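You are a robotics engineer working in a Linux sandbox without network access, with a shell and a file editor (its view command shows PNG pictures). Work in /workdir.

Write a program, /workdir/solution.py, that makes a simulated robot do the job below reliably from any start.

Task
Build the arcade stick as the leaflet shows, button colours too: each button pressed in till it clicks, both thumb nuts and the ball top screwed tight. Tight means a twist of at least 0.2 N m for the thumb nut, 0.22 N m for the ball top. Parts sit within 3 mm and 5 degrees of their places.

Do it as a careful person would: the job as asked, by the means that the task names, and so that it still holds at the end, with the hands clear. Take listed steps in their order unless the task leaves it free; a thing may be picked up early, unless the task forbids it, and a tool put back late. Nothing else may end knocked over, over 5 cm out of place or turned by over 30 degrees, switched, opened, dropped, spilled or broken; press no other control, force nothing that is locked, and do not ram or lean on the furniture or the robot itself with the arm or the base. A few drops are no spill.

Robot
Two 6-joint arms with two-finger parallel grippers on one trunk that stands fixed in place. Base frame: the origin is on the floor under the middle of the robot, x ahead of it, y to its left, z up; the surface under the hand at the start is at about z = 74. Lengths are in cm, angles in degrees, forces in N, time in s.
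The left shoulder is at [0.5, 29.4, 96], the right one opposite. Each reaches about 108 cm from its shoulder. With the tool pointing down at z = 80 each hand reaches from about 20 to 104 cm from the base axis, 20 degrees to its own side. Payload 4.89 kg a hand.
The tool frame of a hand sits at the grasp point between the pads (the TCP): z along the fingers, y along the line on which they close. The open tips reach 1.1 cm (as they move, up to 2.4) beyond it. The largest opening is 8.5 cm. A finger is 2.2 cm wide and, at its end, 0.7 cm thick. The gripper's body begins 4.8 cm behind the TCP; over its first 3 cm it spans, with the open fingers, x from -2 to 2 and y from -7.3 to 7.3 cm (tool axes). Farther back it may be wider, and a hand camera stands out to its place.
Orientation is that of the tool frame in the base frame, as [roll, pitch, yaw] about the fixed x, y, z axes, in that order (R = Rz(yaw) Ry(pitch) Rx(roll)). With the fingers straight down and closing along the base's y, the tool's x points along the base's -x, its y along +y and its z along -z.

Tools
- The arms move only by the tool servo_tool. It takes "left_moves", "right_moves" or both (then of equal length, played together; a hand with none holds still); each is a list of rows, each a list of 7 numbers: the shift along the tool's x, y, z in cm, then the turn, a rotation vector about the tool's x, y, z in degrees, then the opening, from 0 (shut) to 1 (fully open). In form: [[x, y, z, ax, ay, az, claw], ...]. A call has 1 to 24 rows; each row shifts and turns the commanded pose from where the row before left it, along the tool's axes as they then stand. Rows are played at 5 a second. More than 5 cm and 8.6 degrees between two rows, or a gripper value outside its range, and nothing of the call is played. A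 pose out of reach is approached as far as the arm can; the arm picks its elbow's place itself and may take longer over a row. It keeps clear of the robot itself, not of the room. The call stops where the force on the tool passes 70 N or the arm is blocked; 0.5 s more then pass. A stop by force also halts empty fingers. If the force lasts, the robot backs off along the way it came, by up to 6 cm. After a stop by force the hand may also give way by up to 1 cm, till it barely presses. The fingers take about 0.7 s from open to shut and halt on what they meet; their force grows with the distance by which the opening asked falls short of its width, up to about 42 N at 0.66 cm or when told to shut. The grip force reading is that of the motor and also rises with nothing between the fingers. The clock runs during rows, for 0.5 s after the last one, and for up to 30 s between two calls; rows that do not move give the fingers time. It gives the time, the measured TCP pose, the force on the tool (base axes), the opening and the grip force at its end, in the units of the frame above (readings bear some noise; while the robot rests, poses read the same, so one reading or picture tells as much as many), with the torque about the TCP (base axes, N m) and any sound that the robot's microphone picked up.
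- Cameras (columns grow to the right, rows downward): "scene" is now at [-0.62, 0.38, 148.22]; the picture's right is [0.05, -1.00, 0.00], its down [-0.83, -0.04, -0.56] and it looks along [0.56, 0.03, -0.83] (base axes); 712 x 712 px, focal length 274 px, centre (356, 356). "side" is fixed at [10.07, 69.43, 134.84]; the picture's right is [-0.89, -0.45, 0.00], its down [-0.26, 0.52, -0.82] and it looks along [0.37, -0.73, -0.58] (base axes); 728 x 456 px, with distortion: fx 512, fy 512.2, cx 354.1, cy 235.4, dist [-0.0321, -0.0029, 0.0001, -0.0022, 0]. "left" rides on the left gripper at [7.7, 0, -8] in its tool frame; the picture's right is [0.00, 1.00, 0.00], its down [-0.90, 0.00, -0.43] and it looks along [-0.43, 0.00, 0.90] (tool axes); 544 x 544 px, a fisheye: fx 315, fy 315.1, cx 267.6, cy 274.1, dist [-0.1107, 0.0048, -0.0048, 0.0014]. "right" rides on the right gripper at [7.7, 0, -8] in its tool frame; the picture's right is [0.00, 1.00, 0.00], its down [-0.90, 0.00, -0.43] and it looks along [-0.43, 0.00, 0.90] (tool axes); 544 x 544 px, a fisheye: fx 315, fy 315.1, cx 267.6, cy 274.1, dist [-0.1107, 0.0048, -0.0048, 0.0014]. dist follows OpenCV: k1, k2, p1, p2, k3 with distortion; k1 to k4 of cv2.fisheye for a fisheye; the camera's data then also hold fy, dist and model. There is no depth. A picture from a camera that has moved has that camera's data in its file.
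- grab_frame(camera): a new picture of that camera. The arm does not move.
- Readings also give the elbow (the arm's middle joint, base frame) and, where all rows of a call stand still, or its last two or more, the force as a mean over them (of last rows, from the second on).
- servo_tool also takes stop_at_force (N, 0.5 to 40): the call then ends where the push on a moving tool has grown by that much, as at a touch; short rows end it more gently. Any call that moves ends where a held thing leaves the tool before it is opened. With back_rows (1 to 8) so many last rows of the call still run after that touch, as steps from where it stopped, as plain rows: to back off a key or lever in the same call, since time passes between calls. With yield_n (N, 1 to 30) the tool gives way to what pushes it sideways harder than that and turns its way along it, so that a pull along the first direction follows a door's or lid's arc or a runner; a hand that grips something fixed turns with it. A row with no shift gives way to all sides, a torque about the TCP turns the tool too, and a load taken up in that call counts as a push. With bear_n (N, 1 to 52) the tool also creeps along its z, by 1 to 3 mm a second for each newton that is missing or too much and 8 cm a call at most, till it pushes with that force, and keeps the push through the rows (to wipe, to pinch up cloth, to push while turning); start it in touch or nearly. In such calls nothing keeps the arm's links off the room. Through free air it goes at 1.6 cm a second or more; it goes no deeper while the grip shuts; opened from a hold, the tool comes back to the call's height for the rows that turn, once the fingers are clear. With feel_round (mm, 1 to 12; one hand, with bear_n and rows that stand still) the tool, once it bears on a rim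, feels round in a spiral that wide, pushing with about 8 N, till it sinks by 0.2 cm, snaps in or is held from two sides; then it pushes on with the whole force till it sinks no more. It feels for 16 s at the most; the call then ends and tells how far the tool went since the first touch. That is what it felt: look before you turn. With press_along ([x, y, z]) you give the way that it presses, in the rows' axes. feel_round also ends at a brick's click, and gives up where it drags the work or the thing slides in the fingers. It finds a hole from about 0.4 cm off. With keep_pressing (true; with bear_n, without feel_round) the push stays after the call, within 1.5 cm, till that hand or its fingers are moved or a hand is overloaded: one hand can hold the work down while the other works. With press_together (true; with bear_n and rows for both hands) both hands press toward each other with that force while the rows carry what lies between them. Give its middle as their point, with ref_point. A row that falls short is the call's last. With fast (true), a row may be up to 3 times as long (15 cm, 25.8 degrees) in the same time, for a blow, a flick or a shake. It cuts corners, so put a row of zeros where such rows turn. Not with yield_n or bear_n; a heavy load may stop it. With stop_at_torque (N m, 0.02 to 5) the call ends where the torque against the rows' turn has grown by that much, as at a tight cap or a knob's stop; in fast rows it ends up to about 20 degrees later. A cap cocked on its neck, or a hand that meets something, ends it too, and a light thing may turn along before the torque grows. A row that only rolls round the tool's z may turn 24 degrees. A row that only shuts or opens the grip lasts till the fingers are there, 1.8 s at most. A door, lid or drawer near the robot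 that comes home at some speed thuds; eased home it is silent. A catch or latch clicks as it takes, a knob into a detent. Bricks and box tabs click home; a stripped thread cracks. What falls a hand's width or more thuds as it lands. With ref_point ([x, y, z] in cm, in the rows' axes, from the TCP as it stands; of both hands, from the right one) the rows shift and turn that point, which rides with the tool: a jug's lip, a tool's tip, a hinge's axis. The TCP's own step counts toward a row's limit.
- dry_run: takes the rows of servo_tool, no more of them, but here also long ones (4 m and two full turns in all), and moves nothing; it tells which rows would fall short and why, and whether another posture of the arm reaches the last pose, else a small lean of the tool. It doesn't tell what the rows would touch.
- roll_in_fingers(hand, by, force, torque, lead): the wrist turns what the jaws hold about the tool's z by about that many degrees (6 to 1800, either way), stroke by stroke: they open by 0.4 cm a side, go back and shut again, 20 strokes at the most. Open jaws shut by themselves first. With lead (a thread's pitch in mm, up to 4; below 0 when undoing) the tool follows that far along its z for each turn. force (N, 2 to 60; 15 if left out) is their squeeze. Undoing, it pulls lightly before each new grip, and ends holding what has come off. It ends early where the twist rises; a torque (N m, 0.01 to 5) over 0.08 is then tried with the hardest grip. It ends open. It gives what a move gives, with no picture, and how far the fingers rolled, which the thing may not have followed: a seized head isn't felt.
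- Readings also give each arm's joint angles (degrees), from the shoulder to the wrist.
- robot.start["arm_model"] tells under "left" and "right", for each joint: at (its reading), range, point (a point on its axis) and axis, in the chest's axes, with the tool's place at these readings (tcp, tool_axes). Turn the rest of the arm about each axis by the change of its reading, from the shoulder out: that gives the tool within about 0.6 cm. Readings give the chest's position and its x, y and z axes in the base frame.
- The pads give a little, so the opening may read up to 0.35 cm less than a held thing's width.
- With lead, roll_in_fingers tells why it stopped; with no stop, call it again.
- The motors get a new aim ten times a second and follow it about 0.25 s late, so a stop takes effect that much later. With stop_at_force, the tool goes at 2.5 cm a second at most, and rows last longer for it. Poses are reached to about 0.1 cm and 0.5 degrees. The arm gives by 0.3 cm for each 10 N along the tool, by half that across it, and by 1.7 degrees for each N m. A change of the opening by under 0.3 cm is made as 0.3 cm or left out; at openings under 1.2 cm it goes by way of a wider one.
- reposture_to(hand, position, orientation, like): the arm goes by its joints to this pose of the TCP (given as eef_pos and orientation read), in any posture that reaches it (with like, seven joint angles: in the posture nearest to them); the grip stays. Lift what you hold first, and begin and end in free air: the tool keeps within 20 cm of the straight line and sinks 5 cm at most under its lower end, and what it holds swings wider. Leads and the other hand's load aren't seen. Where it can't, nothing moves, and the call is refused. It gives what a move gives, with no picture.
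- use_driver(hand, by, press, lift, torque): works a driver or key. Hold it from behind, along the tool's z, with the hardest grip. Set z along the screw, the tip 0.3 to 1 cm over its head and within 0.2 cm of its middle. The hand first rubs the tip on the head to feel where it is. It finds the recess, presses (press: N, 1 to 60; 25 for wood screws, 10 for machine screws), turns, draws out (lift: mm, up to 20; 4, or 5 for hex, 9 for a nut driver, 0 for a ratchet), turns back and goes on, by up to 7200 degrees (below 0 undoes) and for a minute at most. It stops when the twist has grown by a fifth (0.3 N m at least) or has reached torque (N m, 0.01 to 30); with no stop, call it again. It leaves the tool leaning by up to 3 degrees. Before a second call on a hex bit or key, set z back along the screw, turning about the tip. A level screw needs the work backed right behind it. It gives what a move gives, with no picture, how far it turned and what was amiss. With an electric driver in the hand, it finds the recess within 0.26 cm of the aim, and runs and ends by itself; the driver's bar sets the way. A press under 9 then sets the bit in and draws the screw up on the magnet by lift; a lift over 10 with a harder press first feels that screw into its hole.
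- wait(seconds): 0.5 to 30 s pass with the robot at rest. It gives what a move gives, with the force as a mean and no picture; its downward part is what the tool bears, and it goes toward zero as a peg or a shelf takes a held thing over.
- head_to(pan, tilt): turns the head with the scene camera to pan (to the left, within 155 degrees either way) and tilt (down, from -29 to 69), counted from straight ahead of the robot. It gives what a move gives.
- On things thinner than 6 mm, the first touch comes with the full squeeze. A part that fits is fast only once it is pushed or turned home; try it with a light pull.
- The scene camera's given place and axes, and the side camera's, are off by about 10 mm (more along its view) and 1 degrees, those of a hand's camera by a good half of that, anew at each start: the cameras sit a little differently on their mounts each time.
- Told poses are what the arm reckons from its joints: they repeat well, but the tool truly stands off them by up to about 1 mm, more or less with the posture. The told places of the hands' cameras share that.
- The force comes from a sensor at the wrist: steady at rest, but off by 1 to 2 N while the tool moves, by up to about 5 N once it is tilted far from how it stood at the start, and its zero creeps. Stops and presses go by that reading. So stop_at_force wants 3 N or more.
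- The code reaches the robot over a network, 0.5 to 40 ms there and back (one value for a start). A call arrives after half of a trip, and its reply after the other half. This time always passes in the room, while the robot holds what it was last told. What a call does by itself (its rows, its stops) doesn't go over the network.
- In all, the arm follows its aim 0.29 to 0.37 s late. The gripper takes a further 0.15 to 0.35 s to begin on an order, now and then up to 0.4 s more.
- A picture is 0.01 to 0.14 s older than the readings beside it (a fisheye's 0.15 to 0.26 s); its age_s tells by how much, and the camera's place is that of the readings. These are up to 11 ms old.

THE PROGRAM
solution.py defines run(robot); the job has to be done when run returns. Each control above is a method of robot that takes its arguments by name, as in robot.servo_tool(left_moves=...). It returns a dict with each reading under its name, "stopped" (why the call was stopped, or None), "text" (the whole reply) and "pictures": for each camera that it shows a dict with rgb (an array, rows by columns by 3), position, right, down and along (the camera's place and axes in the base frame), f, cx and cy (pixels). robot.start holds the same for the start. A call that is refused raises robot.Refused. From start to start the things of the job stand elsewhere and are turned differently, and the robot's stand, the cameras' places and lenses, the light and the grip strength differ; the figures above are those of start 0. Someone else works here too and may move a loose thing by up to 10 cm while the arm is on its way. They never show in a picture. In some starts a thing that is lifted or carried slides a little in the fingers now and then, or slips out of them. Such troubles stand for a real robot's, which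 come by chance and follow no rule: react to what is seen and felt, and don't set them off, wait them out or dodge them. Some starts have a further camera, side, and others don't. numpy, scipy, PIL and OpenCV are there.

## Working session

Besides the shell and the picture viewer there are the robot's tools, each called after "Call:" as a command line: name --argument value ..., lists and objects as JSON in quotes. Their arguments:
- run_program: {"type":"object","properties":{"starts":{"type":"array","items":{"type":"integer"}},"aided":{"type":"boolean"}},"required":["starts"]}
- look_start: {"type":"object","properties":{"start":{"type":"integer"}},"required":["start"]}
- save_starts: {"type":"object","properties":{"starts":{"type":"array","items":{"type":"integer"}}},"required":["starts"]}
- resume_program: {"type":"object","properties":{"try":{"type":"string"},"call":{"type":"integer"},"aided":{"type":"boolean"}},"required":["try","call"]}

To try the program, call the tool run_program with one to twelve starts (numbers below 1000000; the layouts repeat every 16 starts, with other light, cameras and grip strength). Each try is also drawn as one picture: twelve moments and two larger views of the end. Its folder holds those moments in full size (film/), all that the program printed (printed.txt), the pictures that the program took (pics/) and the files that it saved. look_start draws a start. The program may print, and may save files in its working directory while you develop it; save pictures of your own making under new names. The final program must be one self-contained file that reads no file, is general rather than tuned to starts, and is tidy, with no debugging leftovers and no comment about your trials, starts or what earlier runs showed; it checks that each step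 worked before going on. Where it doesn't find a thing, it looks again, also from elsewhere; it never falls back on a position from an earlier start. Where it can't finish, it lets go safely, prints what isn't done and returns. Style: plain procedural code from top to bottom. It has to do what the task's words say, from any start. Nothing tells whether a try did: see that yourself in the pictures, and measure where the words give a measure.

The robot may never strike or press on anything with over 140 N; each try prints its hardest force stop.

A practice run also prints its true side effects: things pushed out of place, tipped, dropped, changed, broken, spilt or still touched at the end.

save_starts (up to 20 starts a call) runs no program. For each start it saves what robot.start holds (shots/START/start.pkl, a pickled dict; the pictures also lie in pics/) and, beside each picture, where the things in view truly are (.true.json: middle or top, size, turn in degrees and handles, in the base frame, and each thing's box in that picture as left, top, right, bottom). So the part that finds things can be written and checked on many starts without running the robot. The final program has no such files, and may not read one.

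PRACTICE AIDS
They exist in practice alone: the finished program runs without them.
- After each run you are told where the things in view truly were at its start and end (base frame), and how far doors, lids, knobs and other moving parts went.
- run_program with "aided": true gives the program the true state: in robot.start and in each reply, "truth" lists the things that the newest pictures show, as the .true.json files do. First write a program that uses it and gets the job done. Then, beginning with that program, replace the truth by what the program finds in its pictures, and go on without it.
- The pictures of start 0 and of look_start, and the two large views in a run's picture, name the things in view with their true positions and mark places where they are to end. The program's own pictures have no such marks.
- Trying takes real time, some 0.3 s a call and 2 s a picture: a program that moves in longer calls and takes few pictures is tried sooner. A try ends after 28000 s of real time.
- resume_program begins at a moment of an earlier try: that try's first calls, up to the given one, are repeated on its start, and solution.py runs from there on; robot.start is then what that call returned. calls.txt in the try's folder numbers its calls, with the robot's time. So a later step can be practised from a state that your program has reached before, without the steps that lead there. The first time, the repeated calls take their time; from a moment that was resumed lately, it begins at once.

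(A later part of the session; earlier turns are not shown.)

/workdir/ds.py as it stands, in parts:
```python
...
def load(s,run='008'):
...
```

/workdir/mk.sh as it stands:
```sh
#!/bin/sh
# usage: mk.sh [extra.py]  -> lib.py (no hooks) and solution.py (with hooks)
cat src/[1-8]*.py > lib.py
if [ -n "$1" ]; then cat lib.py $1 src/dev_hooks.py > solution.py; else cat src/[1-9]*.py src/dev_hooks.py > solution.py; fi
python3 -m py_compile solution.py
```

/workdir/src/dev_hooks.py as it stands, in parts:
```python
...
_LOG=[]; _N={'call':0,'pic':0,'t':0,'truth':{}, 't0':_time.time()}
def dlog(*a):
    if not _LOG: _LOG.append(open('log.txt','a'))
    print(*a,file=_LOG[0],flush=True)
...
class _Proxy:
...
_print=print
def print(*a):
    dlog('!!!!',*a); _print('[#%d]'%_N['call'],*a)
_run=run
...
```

Call:
run_program --starts '[32,33,34,35,36,37,38,39,40,42,43,44]' --aided true

```text
start 32: the program crashed; ended at 0 s after 0 calls; force stops 0; side effects: none; picture: runs/009_start32/film.png
truly, at the start (base frame, cm): encoder board middle [40.0, 3.5, 75.2], turned -90.0 degrees; lever unit middle [34.6, 13.3, 78.6], turned -5.0 degrees; top panel middle [51.5, 30.5, 76.6], turned 0.0 degrees; shaft sleeve middle [44.1, -3.2, 76.2], turned 37.0 degrees; dust washer middle [44.2, -26.5, 75.7], turned -90.0 degrees; thumb nut middle [43.8, -20.5, 75.3], turned -55.0 degrees; thumb nut middle [36.4, -7.7, 75.3], turned -123.0 degrees; ball top middle [35.3, -17.8, 76.3], turned -64.0 degrees; blue arcade button middle [56.6, -20.0, 76.0], turned -90.0 degrees; blue arcade button middle [47.3, -31.7, 76.0], turned 79.0 degrees; red arcade button middle [62.8, -13.5, 76.0], turned -90.0 degrees; red arcade button middle [50.4, -20.0, 76.0], turned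 -90.0 degrees; yellow arcade button middle [72.2, -23.4, 75.4], turned -12.0 degrees; yellow arcade button middle [48.1, -12.9, 76.0], turned -173.0 degrees; green arcade button middle [56.6, -26.5, 76.0], turned -90.0 degrees; green arcade button middle [62.8, -20.0, 76.0], turned -90.0 degrees
truly, at the end (base frame, cm): encoder board middle [40.0, 3.5, 75.2], turned -90.0 degrees; lever unit middle [34.6, 13.3, 78.6], turned -5.0 degrees; top panel middle [51.5, 30.5, 76.6], turned 0.0 degrees; shaft sleeve middle [44.1, -3.2, 76.2], turned 37.0 degrees; dust washer middle [44.2, -26.5, 75.7], turned -90.0 degrees; thumb nut middle [43.8, -20.5, 75.3], turned -55.0 degrees; thumb nut middle [36.4, -7.7, 75.3], turned -123.0 degrees; ball top middle [35.3, -17.8, 76.3], turned -64.0 degrees; blue arcade button middle [56.6, -20.0, 76.0], turned -90.0 degrees; blue arcade button middle [47.3, -31.7, 76.0], turned 79.0 degrees; red arcade button middle [62.8, -13.5, 76.0], turned -90.0 degrees; red arcade button middle [50.4, -20.0, 76.0], turned -90.0 degrees; yellow arcade button middle [72.2, -23.4, 75.4], turned -12.0 degrees; yellow arcade button middle [48.1, -12.9, 76.0], turned -173.0 degrees; green arcade button middle [56.6, -26.5, 76.0], turned -90.0 degrees; green arcade button middle [62.8, -20.0, 76.0], turned -90.0 degrees
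Traceback (most recent call last):
  File "solution.py", line 1462, in run
    _run(_Proxy(robot))
         ~~~~~~^^^^^^^
  File "solution.py", line 1404, in __init__
    def __init__(s,robot): s._r=robot; s.start=robot.start; s.Refused=robot.Refused; _truth(robot.start)
                                                                                     ~~~~~~^^^^^^^^^^^^^
  File "solution.py", line 1429, in _truth
    if new: dlog('      TRUTH','; '.join(new))
            ~~~~^^^^^^^^^^^^^^^^^^^^^^^^^^^^^^
  File "solution.py", line 1391, in dlog
    print(*a,file=_LOG[0],flush=True)
    ~~~~~^^^^^^^^^^^^^^^^^^^^^^^^^^^^
TypeError: print() got an unexpected keyword argument 'file'

start 33: the program crashed; ended at 0 s after 0 calls; force stops 0; side effects: none; picture: runs/009_start33/film.png
truly, at the start (base frame, cm): encoder board middle [35.0, -1.5, 75.2], turned -90.0 degrees; lever unit middle [37.8, 8.1, 78.6], turned -157.0 degrees; top panel middle [46.5, 25.5, 76.6], turned 0.0 degrees; shaft sleeve middle [39.4, -2.4, 76.2], turned 143.0 degrees; dust washer middle [39.2, -31.5, 75.7], turned -90.0 degrees; thumb nut middle [40.5, -5.9, 75.3], turned 93.0 degrees; thumb nut middle [29.0, -17.1, 75.3], turned 99.0 degrees; ball top middle [38.0, -14.5, 76.3], turned 12.0 degrees; blue arcade button middle [51.6, -25.0, 76.0], turned -90.0 degrees; blue arcade button middle [33.3, -30.0, 76.0], turned -145.0 degrees; red arcade button middle [60.6, -16.9, 76.0], turned -117.0 degrees; red arcade button middle [52.5, -18.6, 76.0], turned -100.0 degrees; yellow arcade button middle [59.1, -38.5, 76.0], turned 44.0 degrees; yellow arcade button middle [43.8, -20.6, 76.0], turned -163.0 degrees; green arcade button middle [51.6, -31.5, 76.0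], turned -90.0 degrees; green arcade button middle [57.8, -25.0, 76.0], turned -90.0 degrees
truly, at the end (base frame, cm): encoder board middle [35.0, -1.5, 75.2], turned -90.0 degrees; lever unit middle [37.8, 8.1, 78.6], turned -157.0 degrees; top panel middle [46.5, 25.5, 76.6], turned 0.0 degrees; shaft sleeve middle [39.4, -2.4, 76.2], turned 143.0 degrees; dust washer middle [39.2, -31.5, 75.7], turned -90.0 degrees; thumb nut middle [40.5, -5.9, 75.3], turned 93.0 degrees; thumb nut middle [29.0, -17.1, 75.3], turned 99.0 degrees; ball top middle [38.0, -14.5, 76.3], turned 12.0 degrees; blue arcade button middle [51.6, -25.0, 76.0], turned -90.0 degrees; blue arcade button middle [33.3, -30.0, 76.0], turned -145.0 degrees; red arcade button middle [60.6, -16.9, 76.0], turned -117.0 degrees; red arcade button middle [52.5, -18.6, 76.0], turned -100.0 degrees; yellow arcade button middle [59.1, -38.5, 76.0], turned 44.0 degrees; yellow arcade button middle [43.8, -20.6, 76.0], turned -163.0 degrees; green arcade button middle [51.6, -31.5, 76.0], turned -90.0 degrees; green arcade button middle [57.8, -25.0, 76.0], turned -90.0 degrees
Traceback (most recent call last):
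  File "solution.py", line 1462, in run
    _run(_Proxy(robot))
         ~~~~~~^^^^^^^
  File "solution.py", line 1404, in __init__
    def __init__(s,robot): s._r=robot; s.start=robot.start; s.Refused=robot.Refused; _truth(robot.start)
                                                                                     ~~~~~~^^^^^^^^^^^^^
  File "solution.py", line 1429, in _truth
    if new: dlog('      TRUTH','; '.join(new))
            ~~~~^^^^^^^^^^^^^^^^^^^^^^^^^^^^^^
  File "solution.py", line 1391, in dlog
    print(*a,file=_LOG[0],flush=True)
    ~~~~~^^^^^^^^^^^^^^^^^^^^^^^^^^^^
TypeError: print() got an unexpected keyword argument 'file'

start 34: the program crashed; ended at 0 s after 0 calls; force stops 0; side effects: none; picture: runs/009_start34/film.png
truly, at the start (base frame, cm): encoder board middle [43.5, 9.0, 75.2], turned -110.0 degrees; lever unit middle [43.3, 21.3, 78.6], turned 75.0 degrees; top panel middle [51.5, 35.5, 76.6], turned 0.0 degrees; shaft sleeve middle [31.9, -12.0, 74.6], turned -86.0 degrees; dust washer middle [44.2, -21.5, 75.7], turned -90.0 degrees; thumb nut middle [32.9, -6.3, 75.0], turned 36.0 degrees; thumb nut middle [37.0, -1.0, 75.3], turned -90.0 degrees; ball top middle [34.4, -20.1, 76.3], turned -110.0 degrees; blue arcade button middle [45.4, -15.0, 76.0], turned 88.0 degrees; blue arcade button middle [41.9, -31.2, 75.7], turned 172.0 degrees; red arcade button middle [60.9, -11.7, 76.0], turned 163.0 degrees; red arcade button middle [34.7, 6.2, 76.0], turned -167.0 degrees; yellow arcade button middle [68.8, -28.0, 75.6], turned -125.0 degrees; yellow arcade button middle [48.6, -6.8, 76.0], turned -95.0 degrees; green arcade button middle [56.6, -18.8, 76.0], turned -15.0 degrees; green arcade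 button middle [54.0, -12.8, 76.0], turned -117.0 degrees
truly, at the end (base frame, cm): encoder board middle [43.5, 9.0, 75.2], turned -110.0 degrees; lever unit middle [43.3, 21.3, 78.6], turned 75.0 degrees; top panel middle [51.5, 35.5, 76.6], turned 0.0 degrees; shaft sleeve middle [31.9, -12.0, 74.6], turned -86.0 degrees; dust washer middle [44.2, -21.5, 75.7], turned -90.0 degrees; thumb nut middle [32.9, -6.3, 75.0], turned 36.0 degrees; thumb nut middle [37.0, -1.0, 75.3], turned -90.0 degrees; ball top middle [34.4, -20.1, 76.3], turned -110.0 degrees; blue arcade button middle [45.4, -15.0, 76.0], turned 88.0 degrees; blue arcade button middle [41.9, -31.2, 75.7], turned 172.0 degrees; red arcade button middle [60.9, -11.7, 76.0], turned 163.0 degrees; red arcade button middle [34.7, 6.2, 76.0], turned -167.0 degrees; yellow arcade button middle [68.8, -28.0, 75.6], turned -125.0 degrees; yellow arcade button middle [48.6, -6.8, 76.0], turned -95.0 degrees; green arcade button middle [56.6, -18.8, 76.0], turned -15.0 degrees; green arcade button middle [54.0, -12.8, 76.0], turned -117.0 degrees
Traceback (most recent call last):
  File "solution.py", line 1462, in run
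    _run(_Proxy(robot))
         ~~~~~~^^^^^^^
  File "solution.py", line 1404, in __init__
    def __init__(s,robot): s._r=robot; s.start=robot.start; s.Refused=robot.Refused; _truth(robot.start)
                                                                                     ~~~~~~^^^^^^^^^^^^^
  File "solution.py", line 1429, in _truth
    if new: dlog('      TRUTH','; '.join(new))
            ~~~~^^^^^^^^^^^^^^^^^^^^^^^^^^^^^^
  File "solution.py", line 1391, in dlog
    print(*a,file=_LOG[0],flush=True)
    ~~~~~^^^^^^^^^^^^^^^^^^^^^^^^^^^^
TypeError: print() got an unexpected keyword argument 'file'

start 35: the program crashed; ended at 0 s after 0 calls; force stops 0; side effects: none; picture: runs/009_start35/film.png
truly, at the start (base frame, cm): encoder board middle [30.0, 3.5, 75.2], turned -90.0 degrees; lever unit middle [25.9, 14.8, 78.6], turned -172.0 degrees; top panel middle [41.5, 30.5, 76.6], turned 0.0 degrees; shaft sleeve middle [23.7, 1.8, 76.2], turned 135.0 degrees; dust washer middle [34.2, -26.5, 75.7], turned -90.0 degrees; thumb nut middle [29.7, -7.7, 75.3], turned -89.0 degrees; thumb nut middle [34.9, 1.9, 75.3], turned 10.0 degrees; ball top middle [24.6, -13.4, 76.3], turned -144.0 degrees; blue arcade button middle [40.1, -20.1, 76.0], turned -9.0 degrees; blue arcade button middle [28.3, -29.6, 76.0], turned 6.0 degrees; red arcade button middle [52.8, -13.5, 76.0], turned -90.0 degrees; red arcade button middle [24.5, -4.2, 76.0], turned -89.0 degrees; yellow arcade button middle [60.0, -26.7, 75.4], turned 12.0 degrees; yellow arcade button middle [40.4, -13.5, 76.0], turned -90.0 degrees; green arcade button middle [46.9, -23.0, 76.0], turned -130.0 degrees; green arcade button middle [52.8, -20.0, 76.0], turned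 -90.0 degrees
truly, at the end (base frame, cm): encoder board middle [30.0, 3.5, 75.2], turned -90.0 degrees; lever unit middle [25.9, 14.8, 78.6], turned -172.0 degrees; top panel middle [41.5, 30.5, 76.6], turned 0.0 degrees; shaft sleeve middle [23.7, 1.8, 76.2], turned 135.0 degrees; dust washer middle [34.2, -26.5, 75.7], turned -90.0 degrees; thumb nut middle [29.7, -7.7, 75.3], turned -89.0 degrees; thumb nut middle [34.9, 1.9, 75.3], turned 10.0 degrees; ball top middle [24.6, -13.4, 76.3], turned -144.0 degrees; blue arcade button middle [40.1, -20.1, 76.0], turned -9.0 degrees; blue arcade button middle [28.3, -29.6, 76.0], turned 6.0 degrees; red arcade button middle [52.8, -13.5, 76.0], turned -90.0 degrees; red arcade button middle [24.5, -4.2, 76.0], turned -89.0 degrees; yellow arcade button middle [60.0, -26.7, 75.4], turned 12.0 degrees; yellow arcade button middle [40.4, -13.5, 76.0], turned -90.0 degrees; green arcade button middle [46.9, -23.0, 76.0], turned -130.0 degrees; green arcade button middle [52.8, -20.0, 76.0], turned -90.0 degrees
Traceback (most recent call last):
  File "solution.py", line 1462, in run
    _run(_Proxy(robot))
         ~~~~~~^^^^^^^
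  File "solution.py", line 1404, in __init__
    def __init__(s,robot): s._r=robot; s.start=robot.start; s.Refused=robot.Refused; _truth(robot.start)
                                                                                     ~~~~~~^^^^^^^^^^^^^
  File "solution.py", line 1429, in _truth
    if new: dlog('      TRUTH','; '.join(new))
            ~~~~^^^^^^^^^^^^^^^^^^^^^^^^^^^^^^
  File "solution.py", line 1391, in dlog
    print(*a,file=_LOG[0],flush=True)
    ~~~~~^^^^^^^^^^^^^^^^^^^^^^^^^^^^
TypeError: print() got an unexpected keyword argument 'file'

start 36: the program crashed; ended at 0 s after 0 calls; force stops 0; side effects: none; picture: runs/009_start36/film.png
truly, at the start (base frame, cm): encoder board middle [40.0, 3.5, 75.2], turned -90.0 degrees; lever unit middle [43.5, 11.8, 78.6], turned -9.0 degrees; top panel middle [51.5, 30.5, 76.6], turned 0.0 degrees; shaft sleeve middle [35.7, -0.8, 76.2], turned -177.0 degrees; dust washer middle [44.2, -26.5, 75.7], turned -90.0 degrees; thumb nut middle [45.1, -0.3, 75.3], turned -160.0 degrees; thumb nut middle [32.9, -5.5, 75.0], turned -67.0 degrees; ball top middle [34.0, -21.3, 76.3], turned -63.0 degrees; blue arcade button middle [56.6, -20.0, 76.0], turned -90.0 degrees; blue arcade button middle [50.4, -26.5, 76.0], turned -90.0 degrees; red arcade button middle [64.8, -12.0, 76.0], turned 148.0 degrees; red arcade button middle [50.4, -20.0, 76.0], turned -90.0 degrees; yellow arcade button middle [63.7, -32.2, 76.0], turned -14.0 degrees; yellow arcade button middle [50.4, -13.5, 76.0], turned -90.0 degrees; green arcade button middle [56.6, -26.5, 76.0], turned -90.0 degrees; green arcade button middle [34.7, -15.4, 76.0], turned 162.0 degrees
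truly, at the end (base frame, cm): encoder board middle [40.0, 3.5, 75.2], turned -90.0 degrees; lever unit middle [43.5, 11.8, 78.6], turned -9.0 degrees; top panel middle [51.5, 30.5, 76.6], turned 0.0 degrees; shaft sleeve middle [35.7, -0.8, 76.2], turned -177.0 degrees; dust washer middle [44.2, -26.5, 75.7], turned -90.0 degrees; thumb nut middle [45.1, -0.3, 75.3], turned -160.0 degrees; thumb nut middle [32.9, -5.5, 75.0], turned -67.0 degrees; ball top middle [34.0, -21.3, 76.3], turned -63.0 degrees; blue arcade button middle [56.6, -20.0, 76.0], turned -90.0 degrees; blue arcade button middle [50.4, -26.5, 76.0], turned -90.0 degrees; red arcade button middle [64.8, -12.0, 76.0], turned 148.0 degrees; red arcade button middle [50.4, -20.0, 76.0], turned -90.0 degrees; yellow arcade button middle [63.7, -32.2, 76.0], turned -14.0 degrees; yellow arcade button middle [50.4, -13.5, 76.0], turned -90.0 degrees; green arcade button middle [56.6, -26.5, 76.0], turned -90.0 degrees; green arcade button middle [34.7, -15.4, 76.0], turned 162.0 degrees
Traceback (most recent call last):
  File "solution.py", line 1462, in run
    _run(_Proxy(robot))
         ~~~~~~^^^^^^^
  File "solution.py", line 1404, in __init__
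    def __init__(s,robot): s._r=robot; s.start=robot.start; s.Refused=robot.Refused; _truth(robot.start)
                                                                                     ~~~~~~^^^^^^^^^^^^^
  File "solution.py", line 1429, in _truth
    if new: dlog('      TRUTH','; '.join(new))
            ~~~~^^^^^^^^^^^^^^^^^^^^^^^^^^^^^^
  File "solution.py", line 1391, in dlog
    print(*a,file=_LOG[0],flush=True)
    ~~~~~^^^^^^^^^^^^^^^^^^^^^^^^^^^^
TypeError: print() got an unexpected keyword argument 'file'

start 37: the program crashed; ended at 0 s after 0 calls; force stops 0; side effects: none; picture: runs/009_start37/film.png
truly, at the start (base frame, cm): encoder board middle [48.0, 7.0, 75.2], turned -93.0 degrees; lever unit middle [50.0, 19.5, 78.6], turned -90.0 degrees; top panel middle [61.5, 35.5, 76.6], turned 0.0 degrees; shaft sleeve middle [54.7, 10.4, 76.2], turned 63.0 degrees; dust washer middle [54.2, -21.5, 75.7], turned -90.0 degrees; thumb nut middle [49.1, -1.0, 75.3], turned 57.0 degrees; thumb nut middle [42.6, 4.5, 74.8], turned -88.0 degrees; ball top middle [44.7, -14.8, 76.3], turned 122.0 degrees; blue arcade button middle [66.6, -15.0, 76.0], turned -90.0 degrees; blue arcade button middle [47.7, -25.5, 76.0], turned 140.0 degrees; red arcade button middle [70.1, -5.9, 76.0], turned -178.0 degrees; red arcade button middle [52.1, -14.6, 76.0], turned 103.0 degrees; yellow arcade button middle [82.2, -22.5, 75.4], turned 136.0 degrees; yellow arcade button middle [60.4, -8.5, 76.0], turned -90.0 degrees; green arcade button middle [66.6, -21.5, 76.0], turned -90.0 degrees; green arcade button middle [76.1, -12.0, 76.0], turned 103.0 degrees
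truly, at the end (base frame, cm): encoder board middle [48.0, 7.0, 75.2], turned -93.0 degrees; lever unit middle [50.0, 19.5, 78.6], turned -90.0 degrees; top panel middle [61.5, 35.5, 76.6], turned 0.0 degrees; shaft sleeve middle [54.7, 10.4, 76.2], turned 63.0 degrees; dust washer middle [54.2, -21.5, 75.7], turned -90.0 degrees; thumb nut middle [49.1, -1.0, 75.3], turned 57.0 degrees; thumb nut middle [42.6, 4.5, 74.8], turned -88.0 degrees; ball top middle [44.7, -14.8, 76.3], turned 122.0 degrees; blue arcade button middle [66.6, -15.0, 76.0], turned -90.0 degrees; blue arcade button middle [47.7, -25.5, 76.0], turned 140.0 degrees; red arcade button middle [70.1, -5.9, 76.0], turned -178.0 degrees; red arcade button middle [52.1, -14.6, 76.0], turned 103.0 degrees; yellow arcade button middle [82.2, -22.5, 75.4], turned 136.0 degrees; yellow arcade button middle [60.4, -8.5, 76.0], turned -90.0 degrees; green arcade button middle [66.6, -21.5, 76.0], turned -90.0 degrees; green arcade button middle [76.1, -12.0, 76.0], turned 103.0 degrees
Traceback (most recent call last):
  File "solution.py", line 1462, in run
    _run(_Proxy(robot))
         ~~~~~~^^^^^^^
  File "solution.py", line 1404, in __init__
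    def __init__(s,robot): s._r=robot; s.start=robot.start; s.Refused=robot.Refused; _truth(robot.start)
                                                                                     ~~~~~~^^^^^^^^^^^^^
  File "solution.py", line 1429, in _truth
    if new: dlog('      TRUTH','; '.join(new))
            ~~~~^^^^^^^^^^^^^^^^^^^^^^^^^^^^^^
  File "solution.py", line 1391, in dlog
    print(*a,file=_LOG[0],flush=True)
    ~~~~~^^^^^^^^^^^^^^^^^^^^^^^^^^^^
TypeError: print() got an unexpected keyword argument 'file'

start 38: the program crashed; ended at 0 s after 0 calls; force stops 0; side effects: none; picture: runs/009_start38/film.png
truly, at the start (base frame, cm): encoder board middle [40.0, 8.5, 75.2], turned -90.0 degrees; lever unit middle [41.8, 16.9, 78.6], turned 79.0 degrees; top panel middle [51.5, 35.5, 76.6], turned 0.0 degrees; shaft sleeve middle [44.1, 5.1, 76.2], turned 72.0 degrees; dust washer middle [44.2, -21.5, 75.7], turned -90.0 degrees; thumb nut middle [33.8, 3.5, 75.3], turned -33.0 degrees; thumb nut middle [35.3, -5.0, 75.3], turned -118.0 degrees; ball top middle [37.3, -12.9, 76.3], turned -171.0 degrees; blue arcade button middle [56.6, -15.0, 76.0], turned -90.0 degrees; blue arcade button middle [43.1, -28.6, 76.0], turned -67.0 degrees; red arcade button middle [64.5, -9.7, 76.0], turned -173.0 degrees; red arcade button middle [50.4, -15.0, 76.0], turned -90.0 degrees; yellow arcade button middle [65.9, -22.4, 76.0], turned 86.0 degrees; yellow arcade button middle [50.4, -8.5, 76.0], turned -90.0 degrees; green arcade button middle [56.6, -21.5, 76.0], turned -90.0 degrees; green arcade button middle [62.8, -15.0, 76.0], turned -90.0 degrees
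truly, at the end (base frame, cm): encoder board middle [40.0, 8.5, 75.2], turned -90.0 degrees; lever unit middle [41.8, 16.9, 78.6], turned 79.0 degrees; top panel middle [51.5, 35.5, 76.6], turned 0.0 degrees; shaft sleeve middle [44.1, 5.1, 76.2], turned 72.0 degrees; dust washer middle [44.2, -21.5, 75.7], turned -90.0 degrees; thumb nut middle [33.8, 3.5, 75.3], turned -33.0 degrees; thumb nut middle [35.3, -5.0, 75.3], turned -118.0 degrees; ball top middle [37.3, -12.9, 76.3], turned -171.0 degrees; blue arcade button middle [56.6, -15.0, 76.0], turned -90.0 degrees; blue arcade button middle [43.1, -28.6, 76.0], turned -67.0 degrees; red arcade button middle [64.5, -9.7, 76.0], turned -173.0 degrees; red arcade button middle [50.4, -15.0, 76.0], turned -90.0 degrees; yellow arcade button middle [65.9, -22.4, 76.0], turned 86.0 degrees; yellow arcade button middle [50.4, -8.5, 76.0], turned -90.0 degrees; green arcade button middle [56.6, -21.5, 76.0], turned -90.0 degrees; green arcade button middle [62.8, -15.0, 76.0], turned -90.0 degrees
Traceback (most recent call last):
  File "solution.py", line 1462, in run
    _run(_Proxy(robot))
         ~~~~~~^^^^^^^
  File "solution.py", line 1404, in __init__
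    def __init__(s,robot): s._r=robot; s.start=robot.start; s.Refused=robot.Refused; _truth(robot.start)
                                                                                     ~~~~~~^^^^^^^^^^^^^
  File "solution.py", line 1429, in _truth
    if new: dlog('      TRUTH','; '.join(new))
            ~~~~^^^^^^^^^^^^^^^^^^^^^^^^^^^^^^
  File "solution.py", line 1391, in dlog
    print(*a,file=_LOG[0],flush=True)
    ~~~~~^^^^^^^^^^^^^^^^^^^^^^^^^^^^
TypeError: print() got an unexpected keyword argument 'file'

start 39: the program crashed; ended at 0 s after 0 calls; force stops 0; side effects: none; picture: runs/009_start39/film.png
truly, at the start (base frame, cm): encoder board middle [32.1, 9.7, 75.2], turned 56.0 degrees; lever unit middle [31.0, 21.5, 78.6], turned 99.0 degrees; top panel middle [41.5, 35.5, 76.6], turned 0.0 degrees; shaft sleeve middle [23.8, -10.4, 76.2], turned -66.0 degrees; dust washer middle [34.2, -21.5, 75.7], turned -90.0 degrees; thumb nut middle [33.4, -3.6, 75.3], turned 71.0 degrees; thumb nut middle [25.5, -4.5, 75.3], turned 42.0 degrees; ball top middle [28.0, -15.0, 76.6], turned -90.0 degrees; blue arcade button middle [46.6, -15.0, 76.0], turned -90.0 degrees; blue arcade button middle [25.4, -20.7, 76.0], turned -118.0 degrees; red arcade button middle [53.8, -5.6, 76.0], turned 5.0 degrees; red arcade button middle [40.4, -15.0, 76.0], turned -90.0 degrees; yellow arcade button middle [61.5, -21.5, 75.4], turned 149.0 degrees; yellow arcade button middle [40.9, -6.5, 76.0], turned -154.0 degrees; green arcade button middle [46.6, -21.5, 76.0], turned -90.0 degrees; green arcade button middle [52.8, -15.0, 76.0], turned -90.0 degrees
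truly, at the end (base frame, cm): encoder board middle [32.1, 9.7, 75.2], turned 56.0 degrees; lever unit middle [31.0, 21.5, 78.6], turned 99.0 degrees; top panel middle [41.5, 35.5, 76.6], turned 0.0 degrees; shaft sleeve middle [23.8, -10.4, 76.2], turned -66.0 degrees; dust washer middle [34.2, -21.5, 75.7], turned -90.0 degrees; thumb nut middle [33.4, -3.6, 75.3], turned 71.0 degrees; thumb nut middle [25.5, -4.5, 75.3], turned 42.0 degrees; ball top middle [28.0, -15.0, 76.6], turned -90.0 degrees; blue arcade button middle [46.6, -15.0, 76.0], turned -90.0 degrees; blue arcade button middle [25.4, -20.7, 76.0], turned -118.0 degrees; red arcade button middle [53.8, -5.6, 76.0], turned 5.0 degrees; red arcade button middle [40.4, -15.0, 76.0], turned -90.0 degrees; yellow arcade button middle [61.5, -21.5, 75.4], turned 149.0 degrees; yellow arcade button middle [40.9, -6.5, 76.0], turned -154.0 degrees; green arcade button middle [46.6, -21.5, 76.0], turned -90.0 degrees; green arcade button middle [52.8, -15.0, 76.0], turned -90.0 degrees
Traceback (most recent call last):
  File "solution.py", line 1462, in run
    _run(_Proxy(robot))
         ~~~~~~^^^^^^^
  File "solution.py", line 1404, in __init__
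    def __init__(s,robot): s._r=robot; s.start=robot.start; s.Refused=robot.Refused; _truth(robot.start)
                                                                                     ~~~~~~^^^^^^^^^^^^^
  File "solution.py", line 1429, in _truth
    if new: dlog('      TRUTH','; '.join(new))
            ~~~~^^^^^^^^^^^^^^^^^^^^^^^^^^^^^^
  File "solution.py", line 1391, in dlog
    print(*a,file=_LOG[0],flush=True)
    ~~~~~^^^^^^^^^^^^^^^^^^^^^^^^^^^^
TypeError: print() got an unexpected keyword argument 'file'

start 40: the program crashed; ended at 0 s after 0 calls; force stops 0; side effects: none; picture: runs/009_start40/film.png
truly, at the start (base frame, cm): encoder board middle [30.3, 7.1, 75.2], turned 96.0 degrees; lever unit middle [25.6, 22.2, 78.6], turned -33.0 degrees; top panel middle [41.5, 35.5, 76.6], turned 0.0 degrees; shaft sleeve middle [58.2, -0.1, 74.6], turned -100.0 degrees; dust washer middle [34.2, -21.5, 75.7], turned -90.0 degrees; thumb nut middle [40.5, -5.6, 75.3], turned -41.0 degrees; thumb nut middle [29.0, -0.3, 75.3], turned -161.0 degrees; ball top middle [24.7, -12.3, 76.3], turned 135.0 degrees; blue arcade button middle [46.6, -15.0, 76.0], turned -90.0 degrees; blue arcade button middle [23.7, -21.8, 76.0], turned 103.0 degrees; red arcade button middle [40.8, -11.3, 76.0], turned 101.0 degrees; red arcade button middle [40.8, -16.4, 76.0], turned -176.0 degrees; yellow arcade button middle [55.4, -21.6, 76.0], turned 145.0 degrees; yellow arcade button middle [22.5, 7.2, 75.8], turned 95.0 degrees; green arcade button middle [46.6, -21.5, 76.0], turned -90.0 degrees; green arcade button middle [57.5, -15.4, 75.8], turned 165.0 degrees
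truly, at the end (base frame, cm): encoder board middle [30.3, 7.1, 75.2], turned 96.0 degrees; lever unit middle [25.6, 22.2, 78.6], turned -33.0 degrees; top panel middle [41.5, 35.5, 76.6], turned 0.0 degrees; shaft sleeve middle [58.2, -0.1, 74.6], turned -100.0 degrees; dust washer middle [34.2, -21.5, 75.7], turned -90.0 degrees; thumb nut middle [40.5, -5.6, 75.3], turned -41.0 degrees; thumb nut middle [29.0, -0.3, 75.3], turned -161.0 degrees; ball top middle [24.7, -12.3, 76.3], turned 135.0 degrees; blue arcade button middle [46.6, -15.0, 76.0], turned -90.0 degrees; blue arcade button middle [23.7, -21.8, 76.0], turned 103.0 degrees; red arcade button middle [40.8, -11.3, 76.0], turned 101.0 degrees; red arcade button middle [40.8, -16.4, 76.0], turned -176.0 degrees; yellow arcade button middle [55.4, -21.6, 76.0], turned 145.0 degrees; yellow arcade button middle [22.5, 7.2, 75.8], turned 95.0 degrees; green arcade button middle [46.6, -21.5, 76.0], turned -90.0 degrees; green arcade button middle [57.5, -15.4, 75.8], turned 165.0 degrees
Traceback (most recent call last):
  File "solution.py", line 1462, in run
    _run(_Proxy(robot))
         ~~~~~~^^^^^^^
  File "solution.py", line 1404, in __init__
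    def __init__(s,robot): s._r=robot; s.start=robot.start; s.Refused=robot.Refused; _truth(robot.start)
                                                                                     ~~~~~~^^^^^^^^^^^^^
  File "solution.py", line 1429, in _truth
    if new: dlog('      TRUTH','; '.join(new))
            ~~~~^^^^^^^^^^^^^^^^^^^^^^^^^^^^^^
  File "solution.py", line 1391, in dlog
    print(*a,file=_LOG[0],flush=True)
    ~~~~~^^^^^^^^^^^^^^^^^^^^^^^^^^^^
TypeError: print() got an unexpected keyword argument 'file'

start 42: the program crashed; ended at 0 s after 0 calls; force stops 0; side effects: none; picture: runs/009_start42/film.png
truly, at the start (base frame, cm): encoder board middle [30.0, 8.5, 75.2], turned -90.0 degrees; lever unit middle [26.1, 17.5, 78.6], turned -31.0 degrees; top panel middle [41.5, 35.5, 76.6], turned 0.0 degrees; shaft sleeve middle [25.8, 8.2, 76.2], turned -32.0 degrees; dust washer middle [34.2, -21.5, 75.7], turned -90.0 degrees; thumb nut middle [22.6, -4.7, 74.9], turned -149.0 degrees; thumb nut middle [27.8, -4.2, 75.3], turned -123.0 degrees; ball top middle [28.0, -15.0, 76.6], turned -90.0 degrees; blue arcade button middle [46.6, -15.0, 76.0], turned -90.0 degrees; blue arcade button middle [46.9, -29.6, 76.0], turned 13.0 degrees; red arcade button middle [51.7, -9.2, 76.0], turned -47.0 degrees; red arcade button middle [40.4, -15.0, 76.0], turned -90.0 degrees; yellow arcade button middle [62.2, -20.1, 75.4], turned -180.0 degrees; yellow arcade button middle [40.4, -8.5, 76.0], turned -90.0 degrees; green arcade button middle [46.6, -21.5, 76.0], turned -90.0 degrees; green arcade button middle [52.8, -15.0, 76.0], turned -90.0 degrees
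truly, at the end (base frame, cm): encoder board middle [30.0, 8.5, 75.2], turned -90.0 degrees; lever unit middle [26.1, 17.5, 78.6], turned -31.0 degrees; top panel middle [41.5, 35.5, 76.6], turned 0.0 degrees; shaft sleeve middle [25.8, 8.2, 76.2], turned -32.0 degrees; dust washer middle [34.2, -21.5, 75.7], turned -90.0 degrees; thumb nut middle [22.6, -4.7, 74.9], turned -149.0 degrees; thumb nut middle [27.8, -4.2, 75.3], turned -123.0 degrees; ball top middle [28.0, -15.0, 76.6], turned -90.0 degrees; blue arcade button middle [46.6, -15.0, 76.0], turned -90.0 degrees; blue arcade button middle [46.9, -29.6, 76.0], turned 13.0 degrees; red arcade button middle [51.7, -9.2, 76.0], turned -47.0 degrees; red arcade button middle [40.4, -15.0, 76.0], turned -90.0 degrees; yellow arcade button middle [62.2, -20.1, 75.4], turned -180.0 degrees; yellow arcade button middle [40.4, -8.5, 76.0], turned -90.0 degrees; green arcade button middle [46.6, -21.5, 76.0], turned -90.0 degrees; green arcade button middle [52.8, -15.0, 76.0], turned -90.0 degrees
Traceback (most recent call last):
  File "solution.py", line 1462, in run
    _run(_Proxy(robot))
         ~~~~~~^^^^^^^
  File "solution.py", line 1404, in __init__
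    def __init__(s,robot): s._r=robot; s.start=robot.start; s.Refused=robot.Refused; _truth(robot.start)
                                                                                     ~~~~~~^^^^^^^^^^^^^
  File "solution.py", line 1429, in _truth
    if new: dlog('      TRUTH','; '.join(new))
            ~~~~^^^^^^^^^^^^^^^^^^^^^^^^^^^^^^
  File "solution.py", line 1391, in dlog
    print(*a,file=_LOG[0],flush=True)
    ~~~~~^^^^^^^^^^^^^^^^^^^^^^^^^^^^
TypeError: print() got an unexpected keyword argument 'file'

start 43: the program crashed; ended at 0 s after 0 calls; force stops 0; side effects: none; picture: runs/009_start43/film.png
truly, at the start (base frame, cm): encoder board middle [40.0, 8.5, 75.2], turned -90.0 degrees; lever unit middle [38.8, 20.2, 78.6], turned 20.0 degrees; top panel middle [51.5, 35.5, 76.6], turned 0.0 degrees; shaft sleeve middle [33.8, -14.1, 76.2], turned 132.0 degrees; dust washer middle [44.2, -21.5, 75.7], turned -90.0 degrees; thumb nut middle [37.6, -12.7, 75.3], turned 174.0 degrees; thumb nut middle [34.2, 10.1, 75.3], turned 127.0 degrees; ball top middle [43.5, -14.0, 76.3], turned 80.0 degrees; blue arcade button middle [56.6, -15.0, 76.0], turned -90.0 degrees; blue arcade button middle [37.6, -28.2, 76.0], turned 172.0 degrees; red arcade button middle [64.3, -6.8, 76.0], turned 131.0 degrees; red arcade button middle [49.3, -14.1, 76.0], turned 138.0 degrees; yellow arcade button middle [67.6, -23.3, 75.7], turned -154.0 degrees; yellow arcade button middle [43.6, -1.9, 76.0], turned -112.0 degrees; green arcade button middle [56.6, -21.5, 76.0], turned -90.0 degrees; green arcade button middle [62.8, -15.0, 76.0], turned -90.0 degrees
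truly, at the end (base frame, cm): encoder board middle [40.0, 8.5, 75.2], turned -90.0 degrees; lever unit middle [38.8, 20.2, 78.6], turned 20.0 degrees; top panel middle [51.5, 35.5, 76.6], turned 0.0 degrees; shaft sleeve middle [33.8, -14.1, 76.2], turned 132.0 degrees; dust washer middle [44.2, -21.5, 75.7], turned -90.0 degrees; thumb nut middle [37.6, -12.7, 75.3], turned 174.0 degrees; thumb nut middle [34.2, 10.1, 75.3], turned 127.0 degrees; ball top middle [43.5, -14.0, 76.3], turned 80.0 degrees; blue arcade button middle [56.6, -15.0, 76.0], turned -90.0 degrees; blue arcade button middle [37.6, -28.2, 76.0], turned 172.0 degrees; red arcade button middle [64.3, -6.8, 76.0], turned 131.0 degrees; red arcade button middle [49.3, -14.1, 76.0], turned 138.0 degrees; yellow arcade button middle [67.6, -23.3, 75.7], turned -154.0 degrees; yellow arcade button middle [43.6, -1.9, 76.0], turned -112.0 degrees; green arcade button middle [56.6, -21.5, 76.0], turned -90.0 degrees; green arcade button middle [62.8, -15.0, 76.0], turned -90.0 degrees
Traceback (most recent call last):
  File "solution.py", line 1462, in run
    _run(_Proxy(robot))
         ~~~~~~^^^^^^^
  File "solution.py", line 1404, in __init__
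    def __init__(s,robot): s._r=robot; s.start=robot.start; s.Refused=robot.Refused; _truth(robot.start)
                                                                                     ~~~~~~^^^^^^^^^^^^^
  File "solution.py", line 1429, in _truth
    if new: dlog('      TRUTH','; '.join(new))
            ~~~~^^^^^^^^^^^^^^^^^^^^^^^^^^^^^^
  File "solution.py", line 1391, in dlog
    print(*a,file=_LOG[0],flush=True)
    ~~~~~^^^^^^^^^^^^^^^^^^^^^^^^^^^^
TypeError: print() got an unexpected keyword argument 'file'

start 44: the program crashed; ended at 0 s after 0 calls; force stops 0; side effects: none; picture: runs/009_start44/film.png
truly, at the start (base frame, cm): encoder board middle [40.0, 8.5, 75.2], turned -90.0 degrees; lever unit middle [37.0, 18.3, 78.6], turned -69.0 degrees; top panel middle [51.5, 35.5, 76.6], turned 0.0 degrees; shaft sleeve middle [32.8, 9.4, 75.6], turned 115.0 degrees; dust washer middle [44.2, -21.5, 75.7], turned -90.0 degrees; thumb nut middle [33.0, -7.5, 75.0], turned 164.0 degrees; thumb nut middle [38.8, 1.5, 75.3], turned 175.0 degrees; ball top middle [34.8, -13.1, 76.3], turned -109.0 degrees; blue arcade button middle [56.6, -15.0, 76.0], turned -90.0 degrees; blue arcade button middle [31.2, -20.0, 75.6], turned -96.0 degrees; red arcade button middle [64.3, -6.0, 76.0], turned 156.0 degrees; red arcade button middle [50.4, -15.0, 76.0], turned -90.0 degrees; yellow arcade button middle [72.3, -21.0, 75.4], turned -122.0 degrees; yellow arcade button middle [49.8, -6.6, 76.0], turned -99.0 degrees; green arcade button middle [56.6, -21.5, 76.0], turned -90.0 degrees; green arcade button middle [65.7, -13.0, 76.0], turned 60.0 degrees
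truly, at the end (base frame, cm): encoder board middle [40.0, 8.5, 75.2], turned -90.0 degrees; lever unit middle [37.0, 18.3, 78.6], turned -69.0 degrees; top panel middle [51.5, 35.5, 76.6], turned 0.0 degrees; shaft sleeve middle [32.8, 9.4, 75.6], turned 115.0 degrees; dust washer middle [44.2, -21.5, 75.7], turned -90.0 degrees; thumb nut middle [33.0, -7.5, 75.0], turned 164.0 degrees; thumb nut middle [38.8, 1.5, 75.3], turned 175.0 degrees; ball top middle [34.8, -13.1, 76.3], turned -109.0 degrees; blue arcade button middle [56.6, -15.0, 76.0], turned -90.0 degrees; blue arcade button middle [31.2, -20.0, 75.6], turned -96.0 degrees; red arcade button middle [64.3, -6.0, 76.0], turned 156.0 degrees; red arcade button middle [50.4, -15.0, 76.0], turned -90.0 degrees; yellow arcade button middle [72.3, -21.0, 75.4], turned -122.0 degrees; yellow arcade button middle [49.8, -6.6, 76.0], turned -99.0 degrees; green arcade button middle [56.6, -21.5, 76.0], turned -90.0 degrees; green arcade button middle [65.7, -13.0, 76.0], turned 60.0 degrees
Traceback (most recent call last):
  File "solution.py", line 1462, in run
    _run(_Proxy(robot))
         ~~~~~~^^^^^^^
  File "solution.py", line 1404, in __init__
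    def __init__(s,robot): s._r=robot; s.start=robot.start; s.Refused=robot.Refused; _truth(robot.start)
                                                                                     ~~~~~~^^^^^^^^^^^^^
  File "solution.py", line 1429, in _truth
    if new: dlog('      TRUTH','; '.join(new))
            ~~~~^^^^^^^^^^^^^^^^^^^^^^^^^^^^^^
  File "solution.py", line 1391, in dlog
    print(*a,file=_LOG[0],flush=True)
    ~~~~~^^^^^^^^^^^^^^^^^^^^^^^^^^^^
TypeError: print() got an unexpected keyword argument 'file'
```

```bash
cd /workdir && python3 - <<'E'
p='src/dev_hooks.py';s=open(p).read()
s=s.replace("    print(*a,file=_LOG[0],flush=True)","    _print(*a,file=_LOG[0],flush=True)")
s=s.replace('''    _run(_Proxy(robot))
''','''    try: _run(_Proxy(robot))
    except Exception as e:
        import traceback; dlog(traceback.format_exc()); print('CRASH',repr(e)[:200])
''')
open(p,'w').write(s)
E
./mk.sh; rm -rf runs/009*; mkdir -p tmp/smoke; cat > tmp/smoke.py <<'E'
# mock robot: kinematics only, a fixed picture; catches plumbing errors
import pickle,runpy,os,numpy as np
from scipy.spatial.transform import Rotation as R
st=pickle.load(open('/workdir/shots/0/start.pkl','rb'))
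class Robot:
    class Refused(Exception): pass
    def __init__(s): s.start=st; s.r=dict(st)
    def servo_tool(s,**k):
        s.r=dict(s.r,stopped=None,text='')
        for h in('left','right'):
            p=np.array(s.r[h+'_eef_pos']);m=R.from_euler('xyz',s.r[h+'_orientation'],degrees=True)
            for row in k.get(h+'_moves',[]):
                assert np.linalg.norm(row[:3])<=5 and np.linalg.norm(row[3:6])<=8.6
                p=p+m.apply(row[:3]);m=m*R.from_rotvec(row[3:6],degrees=True)
            s.r[h+'_eef_pos']=p.round(2).tolist();s.r[h+'_orientation']=m.as_euler('xyz',degrees=True).round(1).tolist()
        return s.r
    def grab_frame(s,camera): return s.r
os.chdir('/workdir/tmp/smoke')
for f in os.listdir('.'): os.remove(f)
runpy.run_path('/workdir/solution.py')['run'](Robot())
E
OMP_NUM_THREADS=1 timeout 300 python3 tmp/smoke.py; head -12 tmp/smoke/log.txt | cut -c1-200
```

```text
[#19] find the case and the top panel: the views of the panel disagree
[#37] find the case and the top panel: the views of the panel disagree
[#55] find the case and the top panel: the views of the panel disagree
[#73] find the case and the top panel: the views of the panel disagree
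[#91] find the case and the top panel: the views of the panel disagree
[#91] Not done: find the case and the top panel, lever unit, encoder board, top panel, clear the way, find the small parts, thumb nut, thumb nut, white button, black button, white button, blue button, red button, yellow button, green button, blue button, red button, yellow button, green button, shaft sleeve, dust washer, ball top, clear the way
[#91] cpu 7 s, real 6 s
#1 0/0 R move<travel<park  [46.0, -56.0, 104.6] [180.0, 0.0, 180.0] F [0.0, 0.0, 0.0] Tz 0.0 g 8.51 0.1 
#2 0/0 L move<travel<find_in_view  [52.0, 26.0, 104.6] [180.0, 0.0, 180.0] F [0.0, 0.0, 0.0] Tz 0.0 g 8.51 0.0 
#3     pic 1 find_in_view<get_bearings
        = find_flat <find_in_view top panel [51.83, 30.34, 77.05] rv[-0.4, -0.2, -0.2] sup 1.00 n378 0.8s
#4 0/1 L move<calibrate<get_bearings  [51.83, 30.34, 86.55] [180.0, -0.0, 111.0] F [0.0, 0.0, 0.0] Tz 0.0 g 8.51 0.0 
#5     pic 2 calibrate<get_bearings
        = find_flat <calibrate top panel [51.83, 30.34, 77.06] rv[-0.4, -0.2, -0.2] sup 1.00 n353 0.1s
#6 0/1 L move<calibrate<get_bearings  [51.83, 30.34, 86.55] [180.0, 0.0, -179.0] F [0.0, 0.0, 0.0] Tz 0.0 g 8.51 0.0 
#7     pic 3 calibrate<get_bearings
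        = find_flat <calibrate top panel [51.83, 30.34, 77.06] rv[-0.4, -0.2, -0.2] sup 1.00 n297 0.1s
#8 0/1 L move<calibrate<get_bearings  [51.83, 30.34, 86.55] [-180.0, 0.0, -109.0] F [0.0, 0.0, 0.0] Tz 0.0 g 8.51 0.0 
#9     pic 4 calibrate<get_bearings
```

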